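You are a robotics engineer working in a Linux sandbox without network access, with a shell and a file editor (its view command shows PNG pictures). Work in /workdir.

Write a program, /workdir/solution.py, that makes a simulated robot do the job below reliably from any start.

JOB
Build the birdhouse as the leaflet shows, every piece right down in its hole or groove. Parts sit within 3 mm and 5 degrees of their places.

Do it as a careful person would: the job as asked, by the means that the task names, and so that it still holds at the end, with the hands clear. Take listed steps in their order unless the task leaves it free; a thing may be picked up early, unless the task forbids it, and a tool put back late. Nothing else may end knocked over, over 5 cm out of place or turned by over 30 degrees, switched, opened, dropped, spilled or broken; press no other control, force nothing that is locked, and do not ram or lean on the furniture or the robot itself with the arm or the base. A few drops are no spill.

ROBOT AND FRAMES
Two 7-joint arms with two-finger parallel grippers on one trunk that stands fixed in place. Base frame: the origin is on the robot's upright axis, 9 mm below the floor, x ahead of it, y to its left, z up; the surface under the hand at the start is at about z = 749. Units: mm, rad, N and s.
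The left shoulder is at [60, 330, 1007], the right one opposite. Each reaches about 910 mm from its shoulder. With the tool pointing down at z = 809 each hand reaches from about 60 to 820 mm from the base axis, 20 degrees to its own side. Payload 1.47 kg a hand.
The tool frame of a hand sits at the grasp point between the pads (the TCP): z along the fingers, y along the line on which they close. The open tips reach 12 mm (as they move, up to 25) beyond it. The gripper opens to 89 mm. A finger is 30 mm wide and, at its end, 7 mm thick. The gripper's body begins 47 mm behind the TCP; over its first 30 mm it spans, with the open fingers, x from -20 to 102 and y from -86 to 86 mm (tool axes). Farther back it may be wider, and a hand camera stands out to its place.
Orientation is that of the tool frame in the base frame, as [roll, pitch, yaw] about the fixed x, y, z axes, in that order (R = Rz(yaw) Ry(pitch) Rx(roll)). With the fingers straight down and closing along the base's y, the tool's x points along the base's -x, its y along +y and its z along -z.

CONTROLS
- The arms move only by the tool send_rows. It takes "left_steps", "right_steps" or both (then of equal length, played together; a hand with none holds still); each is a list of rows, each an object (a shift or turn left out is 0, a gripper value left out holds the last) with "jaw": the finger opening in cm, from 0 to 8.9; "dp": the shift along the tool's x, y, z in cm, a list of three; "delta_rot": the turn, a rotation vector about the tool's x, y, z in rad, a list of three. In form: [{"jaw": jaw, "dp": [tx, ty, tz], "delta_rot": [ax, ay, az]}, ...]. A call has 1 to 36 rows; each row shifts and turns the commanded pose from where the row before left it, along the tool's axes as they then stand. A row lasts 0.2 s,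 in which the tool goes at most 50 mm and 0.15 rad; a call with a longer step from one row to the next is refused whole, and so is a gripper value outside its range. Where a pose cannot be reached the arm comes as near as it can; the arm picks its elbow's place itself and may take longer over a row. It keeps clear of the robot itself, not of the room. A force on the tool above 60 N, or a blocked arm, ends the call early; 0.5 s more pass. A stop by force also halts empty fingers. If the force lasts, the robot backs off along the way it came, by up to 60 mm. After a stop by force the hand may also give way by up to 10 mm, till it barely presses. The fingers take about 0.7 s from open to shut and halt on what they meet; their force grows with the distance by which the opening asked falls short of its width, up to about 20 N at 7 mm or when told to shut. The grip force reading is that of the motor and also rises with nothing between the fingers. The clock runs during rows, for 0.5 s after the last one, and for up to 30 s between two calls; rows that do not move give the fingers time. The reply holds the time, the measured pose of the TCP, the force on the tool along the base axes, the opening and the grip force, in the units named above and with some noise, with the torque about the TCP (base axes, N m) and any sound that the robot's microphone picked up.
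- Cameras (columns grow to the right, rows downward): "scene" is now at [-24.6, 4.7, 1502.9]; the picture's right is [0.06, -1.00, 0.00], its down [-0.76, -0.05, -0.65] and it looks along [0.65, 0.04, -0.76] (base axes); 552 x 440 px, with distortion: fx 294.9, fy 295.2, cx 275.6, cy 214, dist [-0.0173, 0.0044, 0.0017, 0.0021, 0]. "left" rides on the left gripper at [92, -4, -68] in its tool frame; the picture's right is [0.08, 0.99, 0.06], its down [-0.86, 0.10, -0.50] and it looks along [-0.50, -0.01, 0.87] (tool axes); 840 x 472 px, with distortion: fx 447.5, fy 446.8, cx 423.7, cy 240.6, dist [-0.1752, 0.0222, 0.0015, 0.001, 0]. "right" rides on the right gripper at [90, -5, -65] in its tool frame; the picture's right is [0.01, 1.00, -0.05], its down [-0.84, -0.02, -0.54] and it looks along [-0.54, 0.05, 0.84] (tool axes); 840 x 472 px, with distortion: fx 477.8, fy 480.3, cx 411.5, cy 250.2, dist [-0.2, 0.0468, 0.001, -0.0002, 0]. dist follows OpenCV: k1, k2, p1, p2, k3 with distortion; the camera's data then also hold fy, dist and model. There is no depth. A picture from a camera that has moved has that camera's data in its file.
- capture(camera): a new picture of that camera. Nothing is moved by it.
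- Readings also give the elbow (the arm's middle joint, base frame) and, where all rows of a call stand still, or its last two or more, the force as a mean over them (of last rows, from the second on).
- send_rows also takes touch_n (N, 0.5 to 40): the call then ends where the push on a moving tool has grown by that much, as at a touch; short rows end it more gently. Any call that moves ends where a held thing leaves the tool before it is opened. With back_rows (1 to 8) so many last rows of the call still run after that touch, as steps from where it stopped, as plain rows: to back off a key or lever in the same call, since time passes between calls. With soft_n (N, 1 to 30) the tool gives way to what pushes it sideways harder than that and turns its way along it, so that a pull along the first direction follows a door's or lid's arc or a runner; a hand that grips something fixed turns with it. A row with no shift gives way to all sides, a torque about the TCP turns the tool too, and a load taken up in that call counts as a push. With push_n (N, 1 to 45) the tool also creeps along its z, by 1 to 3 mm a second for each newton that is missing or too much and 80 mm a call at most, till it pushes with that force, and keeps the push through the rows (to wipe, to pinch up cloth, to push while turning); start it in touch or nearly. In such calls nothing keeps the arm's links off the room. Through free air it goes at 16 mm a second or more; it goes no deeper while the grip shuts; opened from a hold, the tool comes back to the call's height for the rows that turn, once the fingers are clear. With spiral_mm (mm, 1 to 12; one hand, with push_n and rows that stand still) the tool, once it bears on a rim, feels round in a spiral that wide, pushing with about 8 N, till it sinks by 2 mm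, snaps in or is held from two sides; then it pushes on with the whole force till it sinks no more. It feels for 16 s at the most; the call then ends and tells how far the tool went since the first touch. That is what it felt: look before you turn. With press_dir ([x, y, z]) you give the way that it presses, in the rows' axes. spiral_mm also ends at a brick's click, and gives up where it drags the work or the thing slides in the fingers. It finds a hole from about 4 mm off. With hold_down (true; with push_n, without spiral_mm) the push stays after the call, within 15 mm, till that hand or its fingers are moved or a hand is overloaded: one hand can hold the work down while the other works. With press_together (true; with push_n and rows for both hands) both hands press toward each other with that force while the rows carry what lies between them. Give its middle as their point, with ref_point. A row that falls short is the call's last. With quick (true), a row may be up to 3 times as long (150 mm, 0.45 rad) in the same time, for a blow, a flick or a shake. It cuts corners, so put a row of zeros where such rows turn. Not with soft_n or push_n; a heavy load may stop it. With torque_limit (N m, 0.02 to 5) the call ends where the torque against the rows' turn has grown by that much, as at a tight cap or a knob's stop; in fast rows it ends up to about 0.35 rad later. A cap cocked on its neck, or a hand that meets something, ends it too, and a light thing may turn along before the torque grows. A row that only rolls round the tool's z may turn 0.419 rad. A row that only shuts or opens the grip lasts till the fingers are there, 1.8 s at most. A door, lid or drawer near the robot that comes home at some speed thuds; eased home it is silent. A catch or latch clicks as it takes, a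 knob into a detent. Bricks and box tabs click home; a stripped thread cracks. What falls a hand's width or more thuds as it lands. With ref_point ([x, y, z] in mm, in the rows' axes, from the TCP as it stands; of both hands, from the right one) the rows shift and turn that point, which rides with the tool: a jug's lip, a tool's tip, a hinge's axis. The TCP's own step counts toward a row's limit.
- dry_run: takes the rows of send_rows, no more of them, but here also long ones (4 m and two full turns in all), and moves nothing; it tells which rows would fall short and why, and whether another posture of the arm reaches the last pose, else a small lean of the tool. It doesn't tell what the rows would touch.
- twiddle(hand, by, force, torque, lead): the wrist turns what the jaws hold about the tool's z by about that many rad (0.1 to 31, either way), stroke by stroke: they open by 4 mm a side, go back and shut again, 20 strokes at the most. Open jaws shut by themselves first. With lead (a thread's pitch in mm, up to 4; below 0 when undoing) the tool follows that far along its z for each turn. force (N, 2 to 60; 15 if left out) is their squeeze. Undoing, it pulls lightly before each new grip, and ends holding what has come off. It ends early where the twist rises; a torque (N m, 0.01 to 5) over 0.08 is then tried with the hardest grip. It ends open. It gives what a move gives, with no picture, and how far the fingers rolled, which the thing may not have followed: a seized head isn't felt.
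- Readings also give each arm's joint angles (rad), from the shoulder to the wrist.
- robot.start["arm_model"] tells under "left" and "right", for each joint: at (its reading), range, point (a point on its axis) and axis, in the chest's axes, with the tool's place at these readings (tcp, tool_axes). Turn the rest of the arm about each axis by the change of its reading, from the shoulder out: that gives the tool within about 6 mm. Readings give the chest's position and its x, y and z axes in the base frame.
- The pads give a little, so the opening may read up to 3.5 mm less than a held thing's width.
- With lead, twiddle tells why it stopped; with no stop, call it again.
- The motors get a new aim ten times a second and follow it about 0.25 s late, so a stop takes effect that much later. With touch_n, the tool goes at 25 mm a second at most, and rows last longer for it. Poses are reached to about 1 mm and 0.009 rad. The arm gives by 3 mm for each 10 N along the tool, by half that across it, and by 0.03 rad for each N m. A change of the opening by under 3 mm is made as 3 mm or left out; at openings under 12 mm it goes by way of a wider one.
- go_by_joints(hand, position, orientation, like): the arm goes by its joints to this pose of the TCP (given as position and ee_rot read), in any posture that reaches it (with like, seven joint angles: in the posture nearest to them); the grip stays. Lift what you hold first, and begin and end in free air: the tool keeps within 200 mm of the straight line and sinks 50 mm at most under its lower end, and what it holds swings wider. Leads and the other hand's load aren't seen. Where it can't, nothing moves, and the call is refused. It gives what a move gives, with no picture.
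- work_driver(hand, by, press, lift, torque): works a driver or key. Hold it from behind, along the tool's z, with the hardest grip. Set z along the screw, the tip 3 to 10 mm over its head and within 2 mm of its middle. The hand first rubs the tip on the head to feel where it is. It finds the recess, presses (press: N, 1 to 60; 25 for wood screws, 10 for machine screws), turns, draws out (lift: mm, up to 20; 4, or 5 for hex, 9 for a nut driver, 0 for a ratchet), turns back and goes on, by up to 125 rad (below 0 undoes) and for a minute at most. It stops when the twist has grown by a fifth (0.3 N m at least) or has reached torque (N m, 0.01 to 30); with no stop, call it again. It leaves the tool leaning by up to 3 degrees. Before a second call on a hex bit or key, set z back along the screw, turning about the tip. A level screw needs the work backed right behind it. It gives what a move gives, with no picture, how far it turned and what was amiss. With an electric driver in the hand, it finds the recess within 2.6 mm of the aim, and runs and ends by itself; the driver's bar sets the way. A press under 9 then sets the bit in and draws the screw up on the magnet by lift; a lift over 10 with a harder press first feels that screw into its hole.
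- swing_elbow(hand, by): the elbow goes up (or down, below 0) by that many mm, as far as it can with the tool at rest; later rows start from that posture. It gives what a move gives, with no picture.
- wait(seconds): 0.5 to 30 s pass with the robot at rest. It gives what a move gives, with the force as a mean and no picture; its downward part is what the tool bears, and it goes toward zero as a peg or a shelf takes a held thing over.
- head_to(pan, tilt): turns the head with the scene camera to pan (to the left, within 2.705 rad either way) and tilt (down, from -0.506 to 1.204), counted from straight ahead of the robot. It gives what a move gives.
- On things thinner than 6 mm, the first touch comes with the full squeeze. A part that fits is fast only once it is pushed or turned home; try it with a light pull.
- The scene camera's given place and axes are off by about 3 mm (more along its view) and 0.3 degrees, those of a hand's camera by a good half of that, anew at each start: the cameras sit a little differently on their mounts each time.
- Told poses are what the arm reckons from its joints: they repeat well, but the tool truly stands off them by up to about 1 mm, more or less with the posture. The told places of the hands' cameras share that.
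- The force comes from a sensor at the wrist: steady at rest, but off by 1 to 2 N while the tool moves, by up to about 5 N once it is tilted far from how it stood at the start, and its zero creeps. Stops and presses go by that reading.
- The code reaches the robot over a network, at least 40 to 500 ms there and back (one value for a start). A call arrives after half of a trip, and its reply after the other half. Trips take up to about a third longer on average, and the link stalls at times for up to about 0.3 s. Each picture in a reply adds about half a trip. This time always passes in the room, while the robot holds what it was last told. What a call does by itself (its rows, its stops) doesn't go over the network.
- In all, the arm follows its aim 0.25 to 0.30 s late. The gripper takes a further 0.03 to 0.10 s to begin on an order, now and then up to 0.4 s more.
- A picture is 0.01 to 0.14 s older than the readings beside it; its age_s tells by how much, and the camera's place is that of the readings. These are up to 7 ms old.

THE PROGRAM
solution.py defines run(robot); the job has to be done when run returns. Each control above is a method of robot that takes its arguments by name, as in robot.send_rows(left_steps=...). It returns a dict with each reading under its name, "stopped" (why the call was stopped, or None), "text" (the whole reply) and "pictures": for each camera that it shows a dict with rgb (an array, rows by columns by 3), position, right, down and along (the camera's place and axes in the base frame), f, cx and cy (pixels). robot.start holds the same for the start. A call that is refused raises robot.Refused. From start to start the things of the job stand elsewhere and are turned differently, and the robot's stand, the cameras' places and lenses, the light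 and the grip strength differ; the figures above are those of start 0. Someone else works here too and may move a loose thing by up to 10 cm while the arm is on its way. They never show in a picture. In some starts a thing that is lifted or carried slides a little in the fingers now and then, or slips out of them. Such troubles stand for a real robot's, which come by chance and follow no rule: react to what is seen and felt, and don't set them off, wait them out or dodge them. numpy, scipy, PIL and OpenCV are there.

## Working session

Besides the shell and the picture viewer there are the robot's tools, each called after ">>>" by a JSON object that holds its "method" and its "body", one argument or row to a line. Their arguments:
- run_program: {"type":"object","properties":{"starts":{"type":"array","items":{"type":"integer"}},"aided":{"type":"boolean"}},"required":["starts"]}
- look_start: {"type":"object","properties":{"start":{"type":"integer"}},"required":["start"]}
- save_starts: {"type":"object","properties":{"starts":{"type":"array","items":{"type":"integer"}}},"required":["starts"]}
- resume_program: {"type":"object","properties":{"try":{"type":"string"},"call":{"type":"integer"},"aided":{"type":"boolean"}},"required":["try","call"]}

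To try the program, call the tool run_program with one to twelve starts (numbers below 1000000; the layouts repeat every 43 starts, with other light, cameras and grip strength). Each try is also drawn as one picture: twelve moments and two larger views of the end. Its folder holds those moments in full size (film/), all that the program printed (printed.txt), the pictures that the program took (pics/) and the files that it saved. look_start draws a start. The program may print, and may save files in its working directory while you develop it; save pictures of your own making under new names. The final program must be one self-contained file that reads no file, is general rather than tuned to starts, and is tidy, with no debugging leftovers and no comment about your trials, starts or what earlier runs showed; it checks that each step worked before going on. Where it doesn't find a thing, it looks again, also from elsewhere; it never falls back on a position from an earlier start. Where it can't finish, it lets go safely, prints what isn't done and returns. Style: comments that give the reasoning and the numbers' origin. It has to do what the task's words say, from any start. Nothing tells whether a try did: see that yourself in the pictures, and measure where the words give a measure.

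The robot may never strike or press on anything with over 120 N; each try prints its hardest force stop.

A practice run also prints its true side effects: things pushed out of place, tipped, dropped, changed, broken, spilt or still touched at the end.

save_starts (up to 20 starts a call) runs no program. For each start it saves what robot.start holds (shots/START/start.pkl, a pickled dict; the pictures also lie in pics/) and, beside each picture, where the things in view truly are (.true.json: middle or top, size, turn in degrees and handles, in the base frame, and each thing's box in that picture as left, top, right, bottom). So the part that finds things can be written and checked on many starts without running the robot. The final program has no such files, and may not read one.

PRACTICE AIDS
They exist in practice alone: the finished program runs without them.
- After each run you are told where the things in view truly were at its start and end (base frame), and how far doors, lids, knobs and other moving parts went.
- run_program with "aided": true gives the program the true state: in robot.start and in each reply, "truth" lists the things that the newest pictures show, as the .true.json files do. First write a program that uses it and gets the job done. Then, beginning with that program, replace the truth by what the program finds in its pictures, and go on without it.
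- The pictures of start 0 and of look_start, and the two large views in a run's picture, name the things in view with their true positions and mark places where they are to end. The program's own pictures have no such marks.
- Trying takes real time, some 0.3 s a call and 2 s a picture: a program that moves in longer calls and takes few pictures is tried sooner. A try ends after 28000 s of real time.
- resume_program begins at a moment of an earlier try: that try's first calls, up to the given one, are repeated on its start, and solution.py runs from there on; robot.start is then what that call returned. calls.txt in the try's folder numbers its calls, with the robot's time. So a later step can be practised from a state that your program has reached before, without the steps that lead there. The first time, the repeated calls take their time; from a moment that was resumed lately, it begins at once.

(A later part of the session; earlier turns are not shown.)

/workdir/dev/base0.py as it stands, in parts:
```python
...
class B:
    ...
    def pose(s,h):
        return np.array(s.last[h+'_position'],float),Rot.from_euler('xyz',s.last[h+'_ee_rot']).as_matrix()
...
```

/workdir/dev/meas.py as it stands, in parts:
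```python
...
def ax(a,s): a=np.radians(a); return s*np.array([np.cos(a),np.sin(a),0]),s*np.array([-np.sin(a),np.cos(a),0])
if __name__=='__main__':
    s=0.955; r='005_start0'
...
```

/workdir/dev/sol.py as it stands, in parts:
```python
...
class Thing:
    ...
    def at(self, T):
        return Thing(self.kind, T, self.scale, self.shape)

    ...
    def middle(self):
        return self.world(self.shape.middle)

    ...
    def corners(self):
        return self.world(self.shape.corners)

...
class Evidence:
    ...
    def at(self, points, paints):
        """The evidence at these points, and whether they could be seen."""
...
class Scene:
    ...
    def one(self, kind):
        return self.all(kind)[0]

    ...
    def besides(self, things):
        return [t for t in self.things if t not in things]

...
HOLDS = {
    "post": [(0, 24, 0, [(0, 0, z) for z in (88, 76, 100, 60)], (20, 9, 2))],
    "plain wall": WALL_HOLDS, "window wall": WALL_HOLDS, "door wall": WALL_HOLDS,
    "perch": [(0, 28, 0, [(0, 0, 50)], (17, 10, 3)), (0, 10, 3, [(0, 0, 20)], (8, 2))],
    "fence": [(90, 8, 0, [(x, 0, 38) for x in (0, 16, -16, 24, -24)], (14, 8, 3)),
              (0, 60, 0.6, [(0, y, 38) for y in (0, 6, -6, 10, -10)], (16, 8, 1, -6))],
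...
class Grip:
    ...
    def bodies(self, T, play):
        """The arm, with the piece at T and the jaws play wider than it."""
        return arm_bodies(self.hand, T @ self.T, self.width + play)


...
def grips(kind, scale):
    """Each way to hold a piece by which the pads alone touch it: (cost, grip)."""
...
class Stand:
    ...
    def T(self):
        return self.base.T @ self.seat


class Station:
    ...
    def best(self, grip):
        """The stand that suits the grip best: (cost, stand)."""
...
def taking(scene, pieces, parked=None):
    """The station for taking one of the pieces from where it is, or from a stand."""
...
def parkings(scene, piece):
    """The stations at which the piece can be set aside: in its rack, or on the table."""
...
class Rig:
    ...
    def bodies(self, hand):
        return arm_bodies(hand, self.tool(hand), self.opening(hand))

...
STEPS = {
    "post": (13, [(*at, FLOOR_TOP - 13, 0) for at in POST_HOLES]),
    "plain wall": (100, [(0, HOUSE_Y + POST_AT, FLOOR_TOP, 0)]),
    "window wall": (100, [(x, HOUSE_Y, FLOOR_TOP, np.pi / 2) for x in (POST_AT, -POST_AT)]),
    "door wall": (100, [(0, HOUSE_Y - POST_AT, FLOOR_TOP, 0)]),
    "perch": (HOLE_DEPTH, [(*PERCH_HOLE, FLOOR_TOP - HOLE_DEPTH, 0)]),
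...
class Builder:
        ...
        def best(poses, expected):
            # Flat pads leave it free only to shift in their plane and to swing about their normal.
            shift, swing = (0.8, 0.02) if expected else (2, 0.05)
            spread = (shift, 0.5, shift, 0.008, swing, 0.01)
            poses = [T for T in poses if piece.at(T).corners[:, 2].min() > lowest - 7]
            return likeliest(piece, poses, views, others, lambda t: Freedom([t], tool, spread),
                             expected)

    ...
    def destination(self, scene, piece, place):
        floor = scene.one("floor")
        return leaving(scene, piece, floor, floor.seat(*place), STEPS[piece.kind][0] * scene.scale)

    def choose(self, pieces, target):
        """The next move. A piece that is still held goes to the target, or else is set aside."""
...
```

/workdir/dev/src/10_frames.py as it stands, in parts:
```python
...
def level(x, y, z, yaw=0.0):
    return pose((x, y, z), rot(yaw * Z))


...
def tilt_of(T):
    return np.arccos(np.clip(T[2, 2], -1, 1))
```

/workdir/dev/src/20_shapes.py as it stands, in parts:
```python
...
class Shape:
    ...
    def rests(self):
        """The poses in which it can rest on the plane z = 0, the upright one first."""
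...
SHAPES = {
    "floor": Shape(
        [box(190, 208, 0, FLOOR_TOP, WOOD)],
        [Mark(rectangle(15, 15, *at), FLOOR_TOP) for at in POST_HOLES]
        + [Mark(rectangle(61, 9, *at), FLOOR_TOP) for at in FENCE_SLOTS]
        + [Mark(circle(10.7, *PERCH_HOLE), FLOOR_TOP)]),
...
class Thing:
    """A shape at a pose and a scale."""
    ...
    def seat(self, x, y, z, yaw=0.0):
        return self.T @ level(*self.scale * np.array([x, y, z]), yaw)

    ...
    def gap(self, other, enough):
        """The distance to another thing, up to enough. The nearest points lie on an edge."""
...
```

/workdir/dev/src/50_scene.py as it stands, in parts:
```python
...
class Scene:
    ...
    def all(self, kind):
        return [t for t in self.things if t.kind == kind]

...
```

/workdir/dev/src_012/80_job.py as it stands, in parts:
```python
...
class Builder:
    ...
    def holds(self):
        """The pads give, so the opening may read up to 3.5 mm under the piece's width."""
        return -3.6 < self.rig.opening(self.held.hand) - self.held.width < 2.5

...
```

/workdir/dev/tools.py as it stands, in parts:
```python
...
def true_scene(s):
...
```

```bash
cd /workdir/dev && cat src/60_plans.py
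```

```text
# ----------------------------------------------------------------------------------------------
# Planning: what the arms reach, how to hold each piece, and the way there
# ----------------------------------------------------------------------------------------------

SIDE = {"left": 1, "right": -1}
OTHER = {"left": "right", "right": "left"}
# From the arm's model: the lengths from shoulder to elbow and on to the wrist's centre, which
# lies 247 mm behind the TCP and 76 mm off the tool's axis.
UPPER_ARM, LOWER_ARM, WRIST_BACK, WRIST_OFF = 297.7, 351.1, 247, 76
ELBOW_OFF = 0.177  # the angle by which the elbow lies off the upper arm's axis
MOST_TWIST = 2.5  # beyond this roll of the hand, the arm takes up contorted postures
CRUISE = 165  # over the table: above anything that can be moved about (posts in their rack: 145)


def shoulder(hand):
    return np.array([60, 330 * SIDE[hand], 1007])


def wrist(hand, T):
    flange = T[:3, 3] - WRIST_BACK * T[:3, 2]
    to = shoulder(hand) - flange
    return flange + WRIST_OFF * unit(to - (to @ T[:3, 2]) * T[:3, 2])


def spare_reach(hand, T):
    return UPPER_ARM + LOWER_ARM - norm(wrist(hand, T) - shoulder(hand))


def within_reach(hand, T):
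    """The pose, drawn level toward the shoulder as far as it must be."""
    for _ in range(4):
        inward = unit((shoulder(hand) - T[:3, 3]) * (1, 1, 0))
        T = shifted(T, max(0, 3 - spare_reach(hand, T)) * inward)
    return T


def attitude(tilt, heading):
    """A tool that points down, its camera on the side of the heading, and is then tilted."""
    return rot(tilt) @ rot(heading * Z) @ np.diag([1.0, -1, -1])


def split_attitude(hand, T):
    """Tilt, heading and twist. The twist is 0 with the camera turned away from the shoulder, and
    the heading is counted so that the camera never swings through the shoulder's side."""
    tilt = turn_between(-Z, T[:3, 2])
    outward = azimuth(T[:3, 3] - WRIST_BACK * T[:3, 2] - shoulder(hand))
    twist = wrap(azimuth(rot(-tilt) @ T[:3, 0]) - outward)
    return tilt, outward + twist, twist


def strain(hand, T):
    """How awkward a pose is for the arm: near 0 if easy, infinite if out of its reach."""
    spare, twist = spare_reach(hand, T), abs(split_attitude(hand, T)[2])
    if not 2 < spare < 500 or twist > MOST_TWIST:
        return np.inf
    crossing = max(0, -SIDE[hand] * apply(T, -WRIST_BACK * Z)[1])  # into the other arm's room
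    return (2 * np.exp(-spare / 15) + np.exp((spare - 480) / 30) + 0.6 * (twist / MOST_TWIST) ** 4
            + (crossing / 220) ** 2)


def arm_bodies(hand, T, opening):
    """The hand and the forearm, with the elbow taken to stand upward."""
    centre = wrist(hand, T)
    back = shoulder(hand) - centre
    across = unit(np.cross(Z, back))
    along = rot(-corner_angle(LOWER_ARM, norm(back), UPPER_ARM) * across) @ unit(back)
    return [Thing("hand", T, shape=bulk_shape(round(opening))),
            Thing("arm", pose(centre, np.c_[np.cross(across, along), across, along]), 1, FOREARM)]


def cheapest(options, surcharge):
    """Yield options, given as (cost, option), by cost plus surcharge, which is slow to find."""
    heap = [(cost, i, False, option) for i, (cost, option) in enumerate(options) if cost < np.inf]
    heapq.heapify(heap)
    while heap:
        cost, i, final, option = heapq.heappop(heap)
        if cost == np.inf:
            return
        if final:
            yield cost, option
        else:
            heapq.heappush(heap, (cost + surcharge(option), i, True, option))


# How each piece can be held: the bearing of the line on which the fingers close, the width there,
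# a cost, the points to hold it at and how far the fingertips may reach past them, the best first.
WALL_HOLDS = [(90, 6, 0, [(x, 0, 80) for x in (0, 14, -14, 24, -24)], (20, 8))]
HOLDS = {
    "post": [(0, 24, 0, [(0, 0, z) for z in (88, 76, 100, 60)], (20, 9, 2))],
    "plain wall": WALL_HOLDS, "window wall": WALL_HOLDS, "door wall": WALL_HOLDS,
    "perch": [(0, 28, 0, [(0, 0, 50)], (17, 10, 3)), (0, 10, 3, [(0, 0, 20)], (8, 2))],
    "fence": [(90, 8, 0, [(x, 0, 38) for x in (0, 16, -16, 24, -24)], (14, 8, 3)),
              (0, 60, 0.6, [(0, y, 38) for y in (0, 6, -6, 10, -10)], (16, 8, 1, -6))],
    "ceiling": [(0, 30, 0, [(0, 0, 23)], (10, 5))],
    "roof": [(0, 22, 0, [(0, y, 78) for y in (0, 20, -20)], (10, 5))],
    "chimney": [(0, 26, 0, [(0, 0, 43)], (17, 9, 2)), (0, 22, 3, [(0, 0, 22)], (8, 1))],
}
# Leans of the tool against the piece, about the closing line; those over 1 are for fallen pieces.
LEANS = [0] + [side * lean for lean in (0.15, 0.3, 0.5, 0.65, 0.8, 1.05, 1.3, 1.57, 1.9, 2.3)
               for side in (1, -1)]
HOVER = 16  # a piece is brought so far above where it goes in, which clears the posts' 8 mm pegs
OPEN_TO_TAKE, OPEN_TO_LEAVE = 14, 7  # the jaws' opening beyond the piece's width
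SLOT_PLAY = 0.07  # rad: a wall has 1 mm of play in its 14 mm deep slot

Plan = namedtuple("Plan", "cost grip source target")
NO_PLAN = Plan(np.inf, None, None, None)


class Grip:
    """T is the tool's pose in the piece's frame. Grips of one style differ only by a shift."""

    def __init__(self, hand, T, width, style):
        self.hand, self.T, self.width, self.style = hand, T, width, style

    def at(self, T):
        return Grip(self.hand, T, self.width, self.style)

    def bodies(self, T, play):
        """The arm, with the piece at T and the jaws play wider than it."""
        return arm_bodies(self.hand, T @ self.T, self.width + play)


@lru_cache(None)
def grips(kind, scale):
    """Each way to hold a piece by which the pads alone touch it: (cost, grip)."""
    piece, found = Thing(kind, pose(), scale), []
    for bearing, width, extra, points, pasts in HOLDS[kind]:
        width = width * scale
        for point, past, lean in itertools.product(np.array(points), pasts, LEANS):
            R = attitude(0 * Z, np.radians(bearing + 90)) @ rot(lean * Y)
            T = pose(scale * point + (past - finger_reach(width)) * R[:, 2], R)
            # A fingertip is as wide as the door's hole, and would wedge in the middle of it.
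            if kind == "door wall" and norm(point + past / scale * R[:, 2] - DOOR_HOLE * Z) < 13:
                continue
            pad = apply(T, [(x, width / 2 - 1, finger_reach(width) - back)
                            for x in (-8, 0, 8) for back in (3, 9, 15)])
            if (piece.distance(pad).min() < 0
                    and Thing("hand", T, shape=bulk_shape(round(width + 4))).gap(piece, 2) > 1.2):
                cost = extra + norm(point - points[0]) / 25 + (pasts[0] - past) / 10
                found += [(cost + 1.5 * min(abs(lean), 1.05),
                           Grip(hand, T, width, (hand, width, lean))) for hand in SIDE]
    return found


def crowding(scene, bodies, things, least, enough):
    """A cost for coming near things or the room's walls; infinite nearer than least."""
    room = scene.clearance(bodies, things, enough)
    if room < least:
        return np.inf
    return 3 * (least / room - least / enough) + max(0, scene.overhang(bodies[0])) / 10


class Stand:
    """A pose in which a piece is taken or left. It moves with its base; sink is how far the piece
    is down in its hole there, and play how much wider than it the jaws are opened."""

    def __init__(self, piece, base, T, sink, play, cost):
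        self.piece, self.base, self.seat = piece, base, inv(base.T) @ T
        self.sink, self.play, self.cost = sink, play, cost
        self.top = piece.at(T).corners[:, 2].max()

    @property
    def T(self):
        return self.base.T @ self.seat


class Station:
    """A choice of stands."""

    def __init__(self, scene, stands):
        self.scene, self.stands, self.known = scene, stands, {}

    def best(self, grip):
        """The stand that suits the grip best: (cost, stand)."""
        def awkwardness(stand):
            tool = stand.T @ grip.T
            if tool[2, 2] > -0.4:
                return np.inf
            # The way must be upright till the piece is out of its hole, or the fingers over it.
            tips = apply(tool, finger_reach(grip.width) * Z)[2]
            lift = max(stand.sink + HOVER, stand.top + 3 - tips)
            return stand.cost + strain(grip.hand, shifted(tool, lift * Z))

        def closeness(stand):
            bodies = grip.bodies(stand.T, stand.play)
            bodies.append(bodies[0].at(shifted(bodies[0].T, 15 * Z)))
            return crowding(self.scene, bodies, self.scene.besides([stand.piece]), 1.8, 25)

        if grip not in self.known:
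            options = [(awkwardness(stand), stand) for stand in self.stands]
            self.known[grip] = next(cheapest(options, closeness), (np.inf, None))
        return self.known[grip]


def taking(scene, pieces, parked=None):
    """The station for taking one of the pieces from where it is, or from a stand."""
    stands = []
    for piece in pieces:
        base = piece.at(parked.T) if parked else piece
        sink = parked.sink if parked else HOLE_DEPTH * (piece in scene.base)
        ways = [(0, OPEN_TO_TAKE, 0), (0, OPEN_TO_LEAVE, 1.5)]
        if piece.kind in WALLS:  # tipped in its slot by the closing jaws, it is 25 mm nearer
            ways += [(k * SLOT_PLAY, OPEN_TO_TAKE + 200 * abs(k) * SLOT_PLAY, 2 * k * k)
                     for k in (1, -1, 1.5, -1.5)]
        spin = azimuth(base.T[2, :2]) if piece.kind == "perch" else 0  # gives a level diameter
        stands += [Stand(piece, base, T @ pose(R=rot(tip * X)), sink, play, cost)
                   for T in likenesses(piece, base.T @ level(0, 0, 0, spin))
                   for tip, play, cost in ways]
    return Station(scene, stands)


def leaving(scene, piece, base, T, sink, cost=0.0):
    """The station for leaving the piece on a base, at the pose T or one like it."""
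    return Station(scene, [Stand(piece, base, like, sink, OPEN_TO_LEAVE, cost)
                           for like in likenesses(piece, T)])


def parkings(scene, piece):
    """The stations at which the piece can be set aside: in its rack, or on the table."""
    stations = [leaving(scene, piece, rack, T, HOLE_DEPTH) for rack, T in scene.free_seats(piece)]
    if piece.kind in WALLS:  # it might fall flat, and is too wide for the jaws then
        return stations
    grid = scene.grid(scene.z + 5, 20).reshape(-1, 3)
    room = np.min([scene.inland(grid)] + [t.distance(grid) for t in scene.besides([piece])], 0)
    far = np.max([norm((grid - shoulder(hand))[:, :2]) for hand in SIDE], 0)
    costs = 30 / np.maximum(room - piece.radius, 1) + far / 500
    rests = scene.rests(piece)
    lying = min(rests, key=lambda T: piece.at(T).middle[2])
    rests = rests[:1] + [lying] * int(tilt_of(piece.T) > 0.3 and tilt_of(lying) > 1)
    for _ in range(4):
        spot, cost = grid[costs.argmin()], costs.min()
        costs[norm(grid - spot) < 100] = np.inf
        for rest in rests * int(cost < 6):
            centred = shifted(rest, -piece.at(rest).middle * (1, 1, 0))
            stations += [leaving(scene, piece, scene.table, level(*spot[:2], 0, yaw) @ centred, 0,
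                                 cost) for yaw in yaws(piece, rest)]
    return stations


def direct(source, target, failures):
    """The best plan from one station to another; failures counts the failed tries by style."""
    def surcharge(grip):
        first, second = sorted((target, source), key=lambda station: grip not in station.known)
        cost = first.best(grip)[0]
        return cost + second.best(grip)[0] if cost < np.inf else cost

    piece = source.stands[0].piece
    options = [(cost + 1.5 * failures[grip.style], grip)
               for cost, grip in grips(piece.kind, piece.scale)]
    for cost, grip in cheapest(options, surcharge):
        return Plan(cost, grip, source.best(grip)[1], target.best(grip)[1])
    return NO_PLAN


def detour(source, target, failures):
    """The best plan to set a piece aside, so that another grip or the other hand can go on."""
    piece = source.stands[0].piece
    for _, grip in grips(piece.kind, piece.scale):  # known beforehand, these rule most grips out
        source.best(grip), target.best(grip)
    stations = parkings(source.scene, piece)
    upright = [station for station in stations if tilt_of(station.stands[0].T) < 0.1]

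    def onward(plan):
        parked = taking(target.scene, [plan.source.piece], plan.target)
        cost = direct(parked, target, failures).cost
        if cost == np.inf and min(tilt_of(plan.source.T), tilt_of(plan.target.T)) > 1:
            cost = 10 + min(direct(parked, station, failures).cost for station in upright[::3])
        return cost

    firsts = sorted((direct(source, station, failures) for station in stations),
                    key=lambda plan: plan.cost)
    totals = (plan._replace(cost=plan.cost + onward(plan)) for plan in firsts if plan.grip)
    return min(itertools.islice((plan for plan in totals if plan.cost < np.inf), 14),
               key=lambda plan: plan.cost, default=NO_PLAN)


def route(scene, hand, start, end, bodies_at, things):
    """The way up, across and down that is as low and direct as leaves 30 mm of room.

    Returns how much room it lacks, the poses up and across, and those down."""
    (tilt0, heading0, _), (tilt1, heading1, _) = (split_attitude(hand, T) for T in (start, end))
    a, b = start[:3, 3], end[:3, 3]
    hang = max(T[2, 3] - body.corners[:, 2].min() for T in (start, end) for body in bodies_at(T))
    room_a, room_b = (scene.clearance(bodies_at(T), things, 30) for T in (start, end))
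    count = int(max(norm((b - a)[:2]) / 40,
                    (abs(heading1 - heading0) + norm(tilt1 - tilt0)) / 0.135)) + 1
    best = (np.inf,)
    for rise, bow in sorted(itertools.product((0, 30, 70, 120, 180), (0, 80, 180)), key=sum):
        z = max(a[2], b[2], scene.z + CRUISE + hang) + rise
        way = [shifted(start, h * Z) for h in np.arange(40, z - a[2], 40)]
        for u in np.linspace(0, 1, count + 1):
            p = np.r_[(a + u * (b - a))[:2], z] - bow * np.sin(np.pi * u) * X
            way.append(pose(p, attitude(tilt0 + u * (tilt1 - tilt0),
                                        heading0 + u * (heading1 - heading0))))
        aloft = len(way)
        way += [shifted(end, h * Z) for h in np.arange(0, z - b[2] - 0.1, 40)[::-1]]
        way = [within_reach(hand, T) for T in way]
        lack = 0
        for T in way:  # near its ends the way can't have more room than they have
            wanted = min(30, 0.6 * room_a + 0.1 * norm((T[:3, 3] - a)[:2]),
                         0.6 * room_b + 0.1 * norm((T[:3, 3] - b)[:2]))
            lack = max(lack, wanted - scene.clearance(bodies_at(T), things, wanted))
            if lack >= best[0]:
                break
        else:
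            best = (lack, way[:aloft], way[aloft:])
        if lack < 0.5:
            break
    return best


def vantages(scene, hand, now, lens, point, things, liking):
    """Tool poses from which the hand's camera (lens, in the tool frame) sees a point, the best
    first. liking gives a cost for each pose of the camera; the pose now is also considered."""
    tools = [now] if unit(apply(inv(now @ lens), point))[2] > 0.96 else []
    for bearing, steep, far, roll in itertools.product(
            np.arange(20) * np.pi / 10, (0.5, 0.7, 0.95, 1.25), (290, 350, 420, 500), range(4)):
        R = rot(bearing * Z) @ rot((np.pi / 2 + steep) * Y) @ rot(roll * np.pi / 2 * Z)
        tools.append(pose(point - far * R[:, 2], R) @ inv(lens))
    options = []
    for T in tools:
        if T[2, 2] < -0.5 and spare_reach(hand, T) > 25:
            far = norm((T @ lens)[:3, 3] - point)
            effort = norm(T[:3, 3] - now[:3, 3]) / 800 + 0.3 * (T is not now)
            options.append((strain(hand, T) + 2 * (1 + T[2, 2]) + far / 150 + effort, T))

    def surcharge(T):
        bodies = arm_bodies(hand, T, 89)
        if min(body.corners[:, 2].min() for body in bodies) < scene.z + CRUISE - 10:
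            return np.inf
        arms = [t for t in things if t.kind in ("hand", "arm")]
        cost = crowding(scene, bodies, arms, 45, 90)
        if cost < np.inf:
            cost += crowding(scene, bodies, [t for t in things if t not in arms], 25, 40)
        return cost + liking(T @ lens) if cost < np.inf else cost

    return cheapest(options, surcharge)
```

```bash
cd /workdir/dev && cat src/65_strokes.py; grep -n -i -A8 '"chimney"' src/20_shapes.py | head -60
```

```text
# ----------------------------------------------------------------------------------------------
# Planning for a fallen piece that no grip suits: it is slid clear under the fingertips. A flat
# wall is too wide for the jaws; it is slid up to a block's side and tipped up against it.
# ----------------------------------------------------------------------------------------------

# The tool's poses, the jaws' opening meanwhile, the pose in which the piece should end, and
# whether it is tipped or slid.
Stroke = namedtuple("Stroke", "hand tools opening outcome tips")
NO_STROKE = (np.inf, None)
BLOCKS = ("floor", "post rack", "wall rack")
RUN_UP = 9  # mm between a wall and its block, and the finger and the wall, before the tipping


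def height_map(things, points):
    """The height of the things over each of the points, or else its own."""
    flat = points.reshape(-1, 3)
    eye, heights = flat.mean(0) + 1e5 * Z, flat[:, 2].copy()
    for thing in things:
        near = norm((flat - thing.middle)[:, :2]) < thing.radius
        entries = thing.shape.entries(thing.local(eye), thing.local(flat[near])).min(1)
        heights[near] = np.maximum(heights[near], eye[2] - 1e5 * entries)
    return heights.reshape(points.shape[:-1])


def pressings(spot, heading, opening):
    """Tool poses with the fingertips on a spot: (cost, pose)."""
    leans = [0 * Y] + [lean * axis for axis in ((Y,) if opening else (X, Y))
                       for lean in (0.3, -0.3, 0.6, -0.6)]
    for k, lean in itertools.product(range(8), leans):
        R = attitude(0 * Z, heading + k * np.pi / 4) @ rot(lean)
        corners = hand_shape(opening).corners @ R.T
        lowest = corners[corners[:, 2] < corners[:, 2].min() + 0.1].mean(0)
        yield 3 * norm(lean), pose(spot - lowest, R)


def best_stroke(scene, piece, options, shunned=()):
    """Of the options, each a cost and a stroke on the piece, the one that the arm does best."""
    def closeness(stroke):
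        bodies = [body for T in stroke.tools[:-1:2] + stroke.tools[-1:]
                  for body in arm_bodies(stroke.hand, shifted(T, 4 * Z), stroke.opening)]
        if any(body.gap(thing, 25) < 25 for body in bodies for thing in shunned):
            return np.inf
        return crowding(scene, bodies, scene.besides([piece]), 3, 4)

    return next(cheapest([(cost + max(strain(s.hand, shifted(T, 20 * Z))
                                      for T in s.tools[:-1:5] + s.tools[-1:]), s)
                          for cost, s in options], closeness), NO_STROKE)


def steadying(scene, piece, stroke):
    """How the other hand can rest on the block that a stroke would shove along, or None."""
    before, after = piece, piece.at(stroke.outcome)
    shunned = [before, after] + [body for T in stroke.tools[::3]
                                 for body in arm_bodies(stroke.hand, T, stroke.opening)]
    for block in map(scene.one, BLOCKS):
        if block.gap(after if stroke.tips else before, 3) < 3:
            spots = block.world([(block.shape.high - (16, 16, 0)) * (x, y, 1)
                                 for x in np.linspace(-1, 1, 5) for y in (-1, 0, 1)])
            options = [(cost + norm(spot - block.middle) / 100,
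                        Stroke(OTHER[stroke.hand], [T], 0, block.T, False))
                       for spot in spots for cost, T in pressings(spot, 0, 0)]
            return best_stroke(scene, block, options, shunned)[1]
    return None


class Slides:
    """A lattice of turns and shifts of a lying piece, with the cost of the best way to each."""
    # The fingertips can turn it only while it slides: by 0.01 rad for each mm.
    STEP, TURNS, SPAN = 8, 72, 36

    def __init__(self, scene, piece):
        self.scene, self.piece = scene, piece
        foot, half = np.r_[piece.middle[:2], scene.z], self.SPAN * self.STEP + 160
        grid = plane_grid(foot - half, foot + half, scene.z, 2)
        heights = np.where(scene.inland(grid) > -25, height_map(scene.besides([piece]), grid), 1e4)
        self.top = height_map([piece], grid[norm(grid - foot) < 8]).max()

        @lru_cache(None)
        def distances(z):
            inside, outside = (cv2.distanceTransform(side.astype(np.uint8), cv2.DIST_L2, 5)
                               for side in (heights > z, heights <= z))
            return 2 * (outside - inside)

        def room(offset, z):
            """At each shift, how far a point so far off the middle is from anything over z."""
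            u, v = np.round(offset[:2] / 2).astype(int) + 80
            return distances(2 * round(z / 2))[u::4, v::4][:2 * self.SPAN + 1, :2 * self.SPAN + 1]

        rim = piece.world(piece.shape.edge_samples()[0][::9])
        turned = [(rim - foot) @ self.move((k, 0, 0))[:3, :3].T for k in range(self.TURNS)]
        self.room, self.room_below = (
            np.array([np.min([room(p, scene.z + 3 + aloft * max(p[2], 0)) for p in points], 0)
                      for points in turned]) for aloft in (1, 0))
        self.room_above = room(0 * Z, self.top + 45)  # where the gripper's body begins
        toll = 0.3 * np.exp(-np.maximum(self.room, -20) / 2) + np.exp(2 - self.room_above / 10)
        turn, i, j = np.mgrid[-1:2, -1:2, -1:2]
        self.steps = np.where(i | j, 0.05 * np.hypot(i, j) + 0.03 * np.abs(turn), 1e9)
        self.costs, before = np.full(toll.shape, 1e9), None
        self.costs[0, self.SPAN, self.SPAN] = 0
        toll[:, 0] = toll[:, :, 0] = 1e9  # only the turns go round
        toll[toll > 100] = 1e9
        while not np.array_equal(self.costs, before):
            before = self.costs
            nearest = ndimage.grey_erosion(before, structure=-self.steps, mode="wrap")
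            self.costs = np.minimum(before, nearest + toll)
        self.costs[self.costs >= 1e9] = np.inf

    def move(self, node):
        shift = self.STEP * (np.array(node[1:]) - self.SPAN)
        turned = level(*self.piece.middle + np.r_[shift, 0], 2 * np.pi * node[0] / self.TURNS)
        return turned @ pose(-self.piece.middle)

    def node(self, middle, turn):
        i, j = np.round((middle - self.piece.middle)[:2] / self.STEP).astype(int) + self.SPAN
        inside = 0 <= min(i, j) <= max(i, j) <= 2 * self.SPAN
        return (round(turn / (2 * np.pi) * self.TURNS) % self.TURNS, i * inside, j * inside)

    def stroke(self, node):
        """The best stroke toward a node. It ends early if the piece slides off something."""
        way = [node]
        while self.costs[way[-1]] > 0:
            around = (np.argwhere(self.steps) - 1 + way[-1]) % self.costs.shape
            way.append(tuple(around[(self.costs[tuple(around.T)] + self.steps.ravel()).argmin()]))
        way.reverse()
        if len(way) < 2 or min(self.room[n] for n in way) < min(self.room[way[0]], 0) - 2:
            return NO_STROKE
        piece, options = self.piece, []
        if self.room_below[way[0]] < -4:
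            way = way[:1 + np.argmax([self.room_below[n] > 8 or n == node for n in way])]
        moves, spot = [self.move(n) for n in way], np.r_[piece.middle[:2], self.top]
        for opening in (50, 0):  # set apart, the fingertips turn it better
            for cost, T in pressings(spot, azimuth(piece.T[:3, 2]), opening):
                both = spot + np.outer((-1, 1), T[:3, 1]) * (opening / 2 + 8)
                if not opening or np.abs(piece.distance(both)).max() < 5:
                    tools, outcome = [M @ T for M in moves], moves[-1] @ piece.T
                    options += [(cost + (not opening), Stroke(hand, tools, opening, outcome, False))
                                for hand in SIDE]
        return best_stroke(self.scene, piece, options)

    def into_the_open(self):
        """The best stroke to a place where a hand has more room."""
        free = np.minimum(self.room_below, self.room_above - 50)
        shifts = self.STEP * (np.moveaxis(np.indices(free.shape[1:]), 0, -1) - self.SPAN)
        far = np.min([norm(shifts + (self.piece.middle - shoulder(hand))[:2]) for hand in SIDE], 0)
        costs = self.costs + 60 / np.clip(free, 0.1, 40) + np.exp((far - 680) / 50)
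        costs[(free < 2) | (norm(shifts) < 20)] = np.inf
        options = []
        for _ in range(12):
            node = np.unravel_index(costs.argmin(), costs.shape)
            options.append((costs[node], node))
            costs[:, norm(shifts - shifts[node[1:]]) < 40] = np.inf
        for _, node in cheapest(options, lambda node: self.stroke(node)[0]):
            return self.stroke(node)[1]
        return None


def hinges(block, z):
    """Frames along the foot of a block's sides, x pointing into it: (cost, frame). The block
    resists a push best in the middle of a side."""
    for k in range(4):
        depth, length = np.roll(block.scale * block.shape.high[:2], k)
        T = level(*block.T[:2, 3], z, azimuth(block.T[:3, 0]) + k * np.pi / 2)
        for y in np.arange(20 - length, length - 20, 12):
            yield 5 * (y / length) ** 2, T @ pose((-depth, y, 0))


def tipping(scene, wall, hinge, edge):
    """The stroke that pushes a flat wall up to a hinge and tips it upright. edge is the direction,
    in the wall's frame, of the edge that it will stand on."""
    length, thickness = wall.scale * np.abs([edge, Y]) @ (wall.shape.high - wall.shape.low)
    up = np.sign(wall.T[2, 1]) * Y
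    flat = (pose((-length / 2, 0, thickness / 2), np.array([edge, np.cross(up, edge), up]))
            @ pose(-wall.scale * wall.shape.middle))
    # Its foot backs away from the block by its thickness as it turns.
    angles = np.radians([0, 2, 5, *range(10, 91, 10)])
    moves = [hinge @ pose(-thickness * np.sin(a) * X, rot(a * Y)) for a in angles]
    swept = [wall.at(M @ flat) for M in moves[:1] + moves[5::3]]
    if scene.clearance(swept, scene.besides([wall]), 0) < -1:
        return NO_STROKE
    # The block slides at a few N, so up to 0.87 rad the wall is held only while it is pushed on,
    # most of all as it begins to rise.
    moves = [shifted(M, 11 * min(a / 0.87, 1) ** 0.4 * hinge[:3, 0]) for a, M in zip(angles, moves)]
    # Only rubber grips the edge well enough: the tool leans, so that the pad of its rear finger
    # leads, aimed 3 mm into the wall. It ends upright, or its tip would squirt the wall away.
    leans, opening, options = [0.3] * 9 + [0.22, 0.14, 0.06, 0], 20, []
    points = [apply(M, (3 - length, 0, 2.2)) for M in [hinge @ pose(-3.5 * RUN_UP * X)] + moves]
    points[-1] += 3 * hinge[:3, 0]  # the edge creeps so far under the finger meanwhile
    for side, hand in itertools.product((1, -1), SIDE):
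        corner = (0, -side * opening / 2, finger_reach(opening))
        turns = [hinge[:3, :3] @ attitude(-lean * Y, side * np.pi / 2) for lean in leans]
        tools = [pose(p - R @ corner, R) for p, R in zip(points, turns)]
        options.append((0, Stroke(hand, tools, opening, moves[-1] @ flat, True)))
    return best_stroke(scene, wall, options)


def raising(slides):
    """The next stroke to stand a wall up: on its foot if it may be, else on a side."""
    scene, wall, options = slides.scene, slides.piece, []
    edges = [(0, -Z), (4, X), (4, -X)] + [(0, Z)] * (wall.kind == "plain wall")
    for block in map(scene.one, BLOCKS):
        for (cost, hinge), (extra, edge) in itertools.product(hinges(block, scene.z), edges):
            middle = apply(hinge, -(wall.scale * wall.shape.middle[2] + RUN_UP) * X + 3 * Z)
            turn = wrap(azimuth(hinge[:3, 0]) - azimuth(wall.T[:3, :3] @ edge))
            off, node = (wall.middle - middle) @ hinge[:3, :3], slides.node(middle, turn)
            if (np.abs([*off, turn]) < (RUN_UP + 1, 9, 3, 0.3)).all():  # it lies there already
                node, hinge = None, hinge @ pose(off[1] * Y)
            options.append((cost + extra + (3 + slides.costs[node] if node else 0),
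                            (node, hinge, edge)))

    def strokes():
        for cost, (node, hinge, edge) in cheapest(options, lambda option: 0):
            more, stroke = tipping(scene, wall, hinge, edge)
            if stroke and not steadying(scene, wall, stroke):
                cost += 2.5
            if node and stroke:
                cost, (more, stroke) = cost + more, slides.stroke(node)
            if stroke:
                yield cost + more, stroke

    return min(itertools.islice(strokes(), 8), key=lambda option: option[0], default=NO_STROKE)[1]


156:         "chimney": ("post rack", 12, [RACK_CHIMNEY]),
157-         **{kind: ("wall rack", HOLE_DEPTH, [(x, y) for x in (-64, 64) for y in (-45, 45)])
158-            for kind in WALLS}}
159-QUARTERS = list(itertools.product((1, -1), repeat=2))
160-
161-
162-def wall_shape(colour, patches):
163-    marks = [Mark(outline, 3 * side, paint, 1, side) for outline, paint in patches
164-             for side in (1, -1)]
--
207:    "chimney": Shape(
208-        [box(22, 22, 12, 41, RED), box(25.7, 25.7, 41, 45, RED), box(10, 10, 0, 12, PINE)],
209-        [Mark(circle(12), 45)], 4),
210-    "leaflet": Shape([Prism([(-95, 0), (95, 0), (42, 265)], -210, 210, WHITE, 0)]),
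211-}
212-
213-
214-class Thing:
215-    """A shape at a pose and a scale."""
```

```bash
cd /workdir/dev && cat common.py | head -40; ls ../shots | tr '\n' ' '; ls ../shots/20; find ../runs -name rec.pkl | head; nproc; sed -n 1,150p src/20_shapes.py | grep -n -A22 "def rests"; grep -n -A25 "def hand_shape" src/20_shapes.py;  grep -n -A16 "def bulk_shape" src/20_shapes.py; cat ed.py
```

```text
import json,pickle,glob,numpy as np,cv2
def truth(s):
    out={}
    for c in ('scene','left','right'):
        for t in json.load(open(f'/workdir/shots/{s}/pics/000_{c}.true.json'))['things']:
            out[(t['name'],tuple(t['centre']))]=t
    return list(out.values())
def start(s): return pickle.load(open(f'/workdir/shots/{s}/start.pkl','rb'))
def survey(s): return pickle.load(open(sorted(glob.glob(f'/workdir/runs/*_start{s}/survey.pkl'))[-1],'rb'))
def grid(ims,cols,out='/workdir/dev/a.png',sc=1):
    ims=[cv2.resize(i,None,fx=sc,fy=sc,interpolation=cv2.INTER_AREA) if sc!=1 else i for i in ims]
    h=max(i.shape[0] for i in ims);w=max(i.shape[1] for i in ims)
    M=np.zeros(((len(ims)+cols-1)//cols*h,cols*w,3),np.uint8)
    for k,i in enumerate(ims): M[k//cols*h:k//cols*h+i.shape[0],k%cols*w:k%cols*w+i.shape[1]]=i
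    cv2.imwrite(out,M[:,:,::-1])
SS=[0,1,2,3,4,5,6,7,8,9,19,30]
0 1 10 11 12 13 14 15 16 17 18 19 2 20 21 22 23 24 25 26 27 28 29 3 30 31 32 33 34 35 36 37 38 39 4 40 41 42 43 44 45 5 6 7 8 86 87 9 pics
start.pkl
../runs/032_start21/rec.pkl
../runs/011_start3/rec.pkl
../runs/010_start5/rec.pkl
../runs/016_start28/rec.pkl
../runs/030_start21/rec.pkl
../runs/026_start21/rec.pkl
../runs/014_start17/rec.pkl
../runs/018_start22/rec.pkl
../runs/035_start21/rec.pkl
../runs/027_start21/rec.pkl
2
129:    def rests(self):
130-        """The poses in which it can rest on the plane z = 0, the upright one first."""
131-        centre = self.surface_samples(400)[0].mean(0)
132-        planes = ConvexHull(self.corners).equations
133-        found = {}
134-        for plane in sorted(planes, key=lambda plane: plane[2]):
135-            foot = centre - (plane[:3] @ centre + plane[3]) * plane[:3]
136-            if (planes[:, :3] @ foot + planes[:, 3]).max() < 0.01:
137-                found.setdefault((round(plane[2], 1), round(plane[3])),
138-                                 pose(-plane[3] * Z, rot(turn_between(plane[:3], -Z))))
139-        return list(found.values())
140-
141-
142-# The kit at scale 1, as measured in rectified close-ups; all pieces share one scale, which is
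143-# measured at each start. Each piece's origin is the middle of its foot. The floor's y axis
144-# points to the back of the house.
145-FLOOR_TOP, RACK_TOP, HOLE_DEPTH = 22, 24, 14
146-HOUSE_Y, POST_AT = 26, 55
147-POST_HOLES = [(i * POST_AT, HOUSE_Y + j * POST_AT) for j in (1, -1) for i in (1, -1)]
148-PERCH_HOLE, DOOR_HOLE = (0, -62), 62
149-FENCE_SLOTS = [(50, -87), (-50, -87)]
150-RACK_PERCH, RACK_CHIMNEY = (-24, -40), (26, -40)
267:def hand_shape(opening):
268-    """The gripper in its tool frame, as outlined in the other hand's pictures."""
269-    g, tip = opening / 2, finger_reach(opening)
270-    prisms = [Prism([(-21, -47), (21, -47), (38, -150), (-38, -150)], -52, 52, axis=1)]
271-    knuckle = np.array([(g + 3, tip - 38), (g + 18, tip - 38), (min(g + 50, 86), tip - 66),
272-                        (min(g + 50, 86), tip - 85), (40, -95), (5, -47)])
273-    for side in (1, -1):
274-        prisms += [box(31, 6.5, tip - 42, tip, y=side * (g + 3.25)),
275-                   box(17, 13, tip - 42, tip - 5, y=side * (g + 6.5)),
276-                   Prism(knuckle * (side, 1), -15, 15, axis=0)]
277-    return Shape(prisms)
278-
279-
280-@lru_cache(None)
281-def bulk_shape(opening):
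282-    """The gripper with its camera, the plug on its back and the wrist, for keeping clear."""
283-    return Shape(hand_shape(opening).prisms + [
284-        box(100, 60, -150, -52, x=70), box(30, 50, -150, -80, x=-43), box(90, 90, -300, -150)])
285-
286-
287-FOREARM = Shape([box(100, 120, -50, 390)])  # from the wrist's centre along z to the elbow
288-
289-
281:def bulk_shape(opening):
282-    """The gripper with its camera, the plug on its back and the wrist, for keeping clear."""
283-    return Shape(hand_shape(opening).prisms + [
284-        box(100, 60, -150, -52, x=70), box(30, 50, -150, -80, x=-43), box(90, 90, -300, -150)])
285-
286-
287-FOREARM = Shape([box(100, 120, -50, 390)])  # from the wrist's centre along z to the elbow
288-
289-
def sub(f,a,b):
    import glob
    f=glob.glob('/workdir/dev/src/%s*'%f)[0];s=open(f).read();assert s.count(a)==1,(f,a,s.count(a));open(f,'w').write(s.replace(a,b))
def between(f,a,b,new):
    "replace from the start of a up to (not including) b"
    import glob
    f=glob.glob('/workdir/dev/src/%s*'%f)[0];s=open(f).read();assert s.count(a)==1,(f,a,s.count(a));i=s.index(a);j=s.index(b,i) if b else len(s);open(f,'w').write(s[:i]+new+s[j:])
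```

```bash
cd /workdir/dev && cat > t_head.py <<'E'
from tools import *
def built(s,upto='chimney'):
    S=true_scene(s);F=S.one('floor')
    before=list(STEPS)[:list(STEPS).index(upto)]
    house=[Thing(n,F.seat(*p),S.scale) for n in before for p in STEPS[n][1]]
    S.things=[t for t in S.things if t.kind not in before]+house
    S.base={t:b for t,b in S.base.items() if t in S.things and t.kind!=upto};S.base.update({t:F for t in house})
    return S
def builder(S):
    B=Builder.__new__(Builder);B.scene=S;B.load=None;B.failures=Counter();B.seats={};return B
if __name__=='__main__':
    S=built(20);c=S.one('chimney');B=builder(S)
    print(S.scale,S.z,[(t.kind,t.middle) for t in S.things if t not in S.base])
    R=S.rests(c);print([round(tilt_of(r),2) for r in R])
    head=[r for r in R if tilt_of(r)>3][0]
    for x,y,a in((696,-335,-68),(695,-393,-56),(600,-100,0),(400,-300,20),(400,-300,60)):
        c.T=level(x,y,0,np.radians(a))@head
        src=taking(S,[c]);ok=[(g.hand,round(g.width),g.style[2],round(cost+src.best(g)[0],1)) for cost,g in grips('chimney',c.scale) if src.best(g)[0]<np.inf]
        t=time.time();p=B.choose([c],B.destination(S,c,STEPS['chimney'][1][0]))
        print(x,y,a,ok,p.cost,p.grip and (p.grip.style,p.target.T[:3,3],tilt_of(p.target.T)),time.time()-t)
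    print([(round(c_,1),round(g.width),g.style[2]) for c_,g in grips('chimney',c.scale) if g.hand=='left' and g.style[2]>=0])
E
python t_head.py
```

```text
1.0508139355581114 739.0 [('floor', array([477.  ,  -2.  , 750.56])), ('post rack', array([ 569.  , -321.  ,  751.61])), ('wall rack', array([592.  , 277.75, 751.61])), ('chimney', array([ 696.  , -335.  ,  762.64]))]
[np.float64(0.0), np.float64(1.51), np.float64(3.14)]
696 -335 -68 [('right', 23, -2.3, np.float64(5.1)), ('right', 23, -2.3, np.float64(5.5))] inf None 0.39626598358154297
695 -393 -56 [('right', 23, -2.3, np.float64(5.1)), ('right', 23, -2.3, np.float64(5.6))] inf None 0.39730381965637207
600 -100 0 [('right', 23, -2.3, np.float64(5.1)), ('right', 23, -2.3, np.float64(5.7))] inf None 0.6230623722076416
400 -300 20 [('left', 23, -2.3, np.float64(9.0)), ('right', 23, -2.3, np.float64(5.3)), ('left', 23, -2.3, np.float64(9.6)), ('right', 23, -2.3, np.float64(5.7))] inf None 0.5395500659942627
400 -300 60 [('left', 23, -2.3, np.float64(5.9)), ('right', 23, -2.3, np.float64(5.4)), ('left', 23, -2.3, np.float64(6.3)), ('right', 23, -2.3, np.float64(5.9))] inf None 0.5741188526153564
[(np.float64(0.0), 27, 0), (np.float64(0.2), 27, 0.15), (np.float64(0.4), 27, 0.3), (np.float64(0.8), 27, 0.5), (np.float64(1.0), 27, 0.65), (np.float64(1.2), 27, 0.8), (np.float64(1.6), 27, 1.05), (np.float64(1.6), 27, 1.3), (np.float64(1.6), 27, 1.57), (np.float64(1.6), 27, 1.9), (np.float64(1.6), 27, 2.3), (np.float64(0.8), 27, 0), (np.float64(1.0), 27, 0.15), (np.float64(1.2), 27, 0.3), (np.float64(1.6), 27, 0.5), (np.float64(1.8), 27, 0.65), (np.float64(2.0), 27, 0.8), (np.float64(2.4), 27, 1.05), (np.float64(2.4), 27, 1.3), (np.float64(2.4), 27, 1.57), (np.float64(2.4), 27, 1.9), (np.float64(2.4), 27, 2.3), (np.float64(1.5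), 27, 0), (np.float64(1.7), 27, 0.15), (np.float64(2.0), 27, 0.3), (np.float64(2.2), 27, 0.5), (np.float64(2.5), 27, 0.65), (np.float64(2.7), 27, 0.8), (np.float64(3.1), 27, 1.05), (np.float64(3.1), 27, 1.3), (np.float64(3.1), 27, 1.57), (np.float64(3.1), 27, 1.9), (np.float64(3.1), 27, 2.3), (np.float64(4.6), 23, 1.57), (np.float64(4.6), 23, 1.9), (np.float64(4.6), 23, 2.3), (np.float64(5.3), 23, 1.57), (np.float64(5.3), 23, 1.9), (np.float64(5.3), 23, 2.3)]
```

```bash
cd /workdir/dev && cat > t_rests.py <<'E'
from t_head import *
import sys
def chain(B,S,c,kind):
    "follow the plans till the piece is in; the number of moves, or None"
    n=[]
    for _ in range(5):
        p=B.choose([c],B.destination(S,c,STEPS[kind][1][0]))
        if not p.target: return 'X'+''.join(n)
        if p.target.base.kind=='floor': return ''.join(n)+'F'
        n.append('r' if p.target.sink else 'l' if tilt_of(p.target.T)>1 else 'u')
        c.T=p.target.T;S.base.pop(c,None)
        if p.target.sink: S.base[c]=p.target.base
    return 'LOOP'+''.join(n)
def job(a):
    kind,ri,s,N=a
    S=built(s,kind);rng=np.random.default_rng(s)
    if not S.all(kind): S.things.append(Thing(kind,pose(),S.scale))
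    c=S.one(kind);B=builder(S);r=S.rests(c)[ri];out=[]
    while len(out)<N:
        S.base.pop(c,None)
        c.T=level(rng.uniform(330,760),rng.uniform(-420,420),0,rng.uniform(0,7))@r
        if min(c.gap(t,30) for t in S.besides([c]))<20: continue
        out.append(chain(B,S,c,kind))
    return out
if __name__=='__main__':
    from multiprocessing import Pool
    with Pool(2) as P:
        for kind in sys.argv[2:]:
            for ri,r in enumerate(SHAPES[kind].rests()):
                o=sum(P.map(job,[(kind,ri,s,int(sys.argv[1])) for s in (20,3,8,19)]),[])
                print(kind,round(tilt_of(r),2),dict(Counter(o)),flush=True)
E
time python t_rests.py 3 chimney perch ceiling roof fence post
```

```text
chimney 0.0 {'F': 12}
chimney 1.51 {'F': 11, 'lF': 1}
chimney 3.14 {'X': 12}
perch 0.0 {'F': 12}
perch 1.37 {'F': 5, 'lF': 4, 'luF': 2, 'rF': 1}
perch 3.14 {'X': 12}
ceiling 0.0 {'F': 12}
ceiling 1.57 {'F': 10, 'X': 2}
ceiling 3.14 {'X': 12}
roof 0.0 {'F': 12}
roof 1.57 {'F': 10, 'X': 2}
roof 2.29 {'X': 12}
roof 3.14 {'X': 12}
fence 0.0 {'F': 11, 'uF': 1}
fence 1.57 {'lrF': 2, 'rF': 3, 'X': 1, 'F': 3, 'lF': 3}
fence 1.59 {'F': 6, 'X': 6}
fence 2.27 {'X': 12}
fence 3.14 {'X': 12}
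post 0.0 {'F': 12}
post 1.57 {'F': 6, 'lF': 4, 'X': 2}
post 3.14 {'X': 12}
real	7m48.229s
user	13m0.693s
sys	0m0.983s
```

```bash
cd /workdir/dev && cat > t_h2.py <<'E'
from t_rests import *
import sol
def trial(kind,holds,ris,N=2):
    sol.HOLDS[kind]=holds;sol.grips.cache_clear()
    for ri in ris:
        t=time.time();o=sum([job((kind,ri,s,N)) for s in (20,3,8)],[]);print(kind,holds[1],ri,dict(Counter(o)),round(time.time()-t),flush=True)
if sys.argv[1]=='a':
    trial('chimney',[(0, 26, 0, [(0, 0, 43)], (17, 9, 2)), (0, 22, 3, [(0, 0, 22)], (8, 1, -4))],[2])
    trial('chimney',[(0, 26, 0, [(0, 0, 43)], (17, 9, 2)), (0, 22, 3, [(0, 0, 22)], (8, 1, -2))],[2])
else:
    trial('perch',[(0, 28, 0, [(0, 0, 50)], (17, 10, 3,-3)), (0, 10, 3, [(0, 0, 20)], (8, 2))],[2])
E
python t_h2.py a & python t_h2.py b; wait; sed -n 168,210p src/20_shapes.py
```

```text
chimney (0, 22, 3, [(0, 0, 22)], (8, 1, -4)) 2 {'X': 6} 5
chimney (0, 22, 3, [(0, 0, 22)], (8, 1, -2)) 2 {'X': 6} 4
perch (0, 10, 3, [(0, 0, 20)], (8, 2)) 2 {'X': 6} 34
def fence_shape():
    picket = np.array([(-5.6, 17.6), (5.6, 17.6), (5.6, 45.7), (0, 52.4), (-5.6, 45.7)])
    pickets = [Prism(picket + (x, 0), -3.9, 3.9, WHITE, 1) for x in (-24, -8, 8, 24)]
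    rails = [box(60, 7.8, 0, 17.6, WHITE), box(56, 5.2, 33.2, 39.6, WHITE)]
    return Shape(rails + pickets, turns=2)


def roof_shape():
    slope = np.array([(80, 0), (80, 9), (10.5, 65), (5, 60)])
    gable = [(-70, 0), (70, 0), (70, 8), (5, 59), (-5, 59), (-70, 8)]
    return Shape([box(22, 166, 61, 88, BLUE), Prism(slope, -83, 83, BLUE, 1),
                  Prism(slope * (-1, 1), -83, 83, BLUE, 1), Prism(gable, -72, 72, CREAM, 1)],
                 [Mark(rectangle(11, 11), 88)], 2)


SHAPES = {
    "floor": Shape(
        [box(190, 208, 0, FLOOR_TOP, WOOD)],
        [Mark(rectangle(15, 15, *at), FLOOR_TOP) for at in POST_HOLES]
        + [Mark(rectangle(61, 9, *at), FLOOR_TOP) for at in FENCE_SLOTS]
        + [Mark(circle(10.7, *PERCH_HOLE), FLOOR_TOP)]),
    "post rack": Shape(
        [box(260, 136, 0, RACK_TOP, WOOD)],
        [Mark(circle(10, *RACK_PERCH), RACK_TOP),
         Mark(rectangle(10, 10, *RACK_CHIMNEY), RACK_TOP)]),
    "wall rack": Shape([box(250, 120, 0, RACK_TOP, WOOD)], turns=2),
    "post": Shape(
        [box(14, 14, 0, 113, WHITE), Prism(circle(8), 113, 120.4, PINE)]
        + [box(8.4, 8.4, 13, 113, WHITE, 7.8 * i, 7.8 * j) for i, j in QUARTERS], turns=4),
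    "plain wall": wall_shape(MINT, []),
    "window wall": wall_shape(CREAM, [(rectangle(57, 39, 0, 57), BLUE)]),
    "door wall": wall_shape(PINK, [(circle(32, 0, DOOR_HOLE), DARK)]),
    "perch": Shape([Prism(circle(28), 44, 56, YELLOW, bevel=1.2),
                    Prism(circle(10), 0, 46, PINE, bevel=0.8)], turns=20),
    "fence": fence_shape(),
    "ceiling": Shape(
        [box(140, 140, 0, 9, PINE), box(29.5, 29.5, 9, 33, PINE)],
        [Mark(circle(9.6, i * POST_AT, j * POST_AT), 9) for i, j in QUARTERS], 4),
    "roof": roof_shape(),
    "chimney": Shape(
        [box(22, 22, 12, 41, RED), box(25.7, 25.7, 41, 45, RED), box(10, 10, 0, 12, PINE)],
        [Mark(circle(12), 45)], 4),
    "leaflet": Shape([Prism([(-95, 0), (95, 0), (42, 265)], -210, 210, WHITE, 0)]),
```

```bash
cd /workdir/dev && cat > t_h3.py <<'E'
from t_rests import *
import sol
sol.HOLDS['chimney']=[(0, 26, 0, [(0, 0, 43)], (17, 9, 2)), (0, 22, 3, [(0, 0, 22)], (8, 1, -4))]
S=built(20);c=S.one('chimney');B=builder(S);R=S.rests(c)
c.T=level(400,-300,0,.3)@R[2]
src=taking(S,[c]);st=parkings(S,c)
print([round(tilt_of(s.stands[0].T),2) for s in st], [round(c.at(r).middle[2]-S.z,1) for r in R])
for cost,g in grips('chimney',c.scale):
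    if src.best(g)[0]<np.inf:
        print(g.style,cost,g.T[:3,3],min(s.best(g)[0] for s in st))
        for s in [s for s in st if tilt_of(s.stands[0].T)>1][:1]:
            for sd in s.stands: print('   ',(sd.T@g.T)[2,2], g.bodies(sd.T,7)[0].corners[:,2].min()-S.z)
E
python t_h3.py
```

```text
[np.float64(0.0), np.float64(0.0), np.float64(0.0), np.float64(0.0), np.float64(1.51), np.float64(1.51), np.float64(1.51), np.float64(1.51), np.float64(1.51), np.float64(1.51), np.float64(1.51), np.float64(1.51), np.float64(1.51), np.float64(1.51), np.float64(1.51), np.float64(1.51), np.float64(0.0), np.float64(0.0), np.float64(0.0), np.float64(1.51), np.float64(1.51), np.float64(1.51), np.float64(1.51), np.float64(1.51), np.float64(1.51), np.float64(1.51), np.float64(1.51), np.float64(1.51), np.float64(1.51), np.float64(1.51), np.float64(1.51), np.float64(0.0), np.float64(0.0), np.float64(0.0), np.float64(1.51), np.float64(1.51), np.float64(1.51), np.float64(1.51), np.float64(1.51), np.float64(1.51), np.float64(1.51), np.float64(1.51), np.float64(1.51), np.float64(1.51), np.float64(1.51), np.float64(1.51), np.float64(0.0), np.float64(0.0), np.float64(0.0), np.float64(1.51), np.float64(1.51), np.float64(1.51), np.float64(1.51), np.float64(1.51), np.float64(1.51), np.float64(1.51), np.float64(1.51), np.float64(1.51), np.float64(1.51), np.float64(1.51), np.float64(1.51)] [np.float64(23.6), np.float64(12.2), np.float64(23.6)]
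('left', np.float64(23.11790658227845), -2.3) 4.575 [ 0.   12.63 11.83] inf
    -0.7017748893412024 -24.902691850804104
    0.042417592314297224 -56.65331678031578
    0.786610073969797 -264.88930297135255
    0.042417592314297495 -56.65331678031578
('right', np.float64(23.11790658227845), -2.3) 4.575 [ 0.   12.63 11.83] inf
    -0.7017748893412024 -24.902691850804104
    0.042417592314297224 -56.65331678031578
    0.786610073969797 -264.88930297135255
    0.042417592314297495 -56.65331678031578
('left', np.float64(23.11790658227845), -2.3) 5.275 [ 0.   17.85  7.17] inf
    -0.7017748893412024 -19.99026762541564
    0.042417592314297224 -56.950239926515906
    0.786610073969797 -270.39557348914116
    0.042417592314297495 -56.950239926515906
('right', np.float64(23.11790658227845), -2.3) 5.275 [ 0.   17.85  7.17] inf
    -0.7017748893412024 -19.99026762541564
    0.042417592314297224 -56.950239926515906
    0.786610073969797 -270.39557348914116
    0.042417592314297495 -56.950239926515906
('left', np.float64(23.11790658227845), -2.3) 5.775 [ 0.   21.58  3.84] inf
    -0.7017748893412024 -16.48139317870971
    0.042417592314297224 -57.16232788808736
    0.786610073969797 -274.3286238589901
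    0.042417592314297495 -57.16232788808736
('right', np.float64(23.11790658227845), -2.3) 5.775 [ 0.   21.58  3.84] inf
    -0.7017748893412024 -16.48139317870971
    0.042417592314297224 -57.16232788808736
    0.786610073969797 -274.3286238589901
    0.042417592314297495 -57.16232788808736
```

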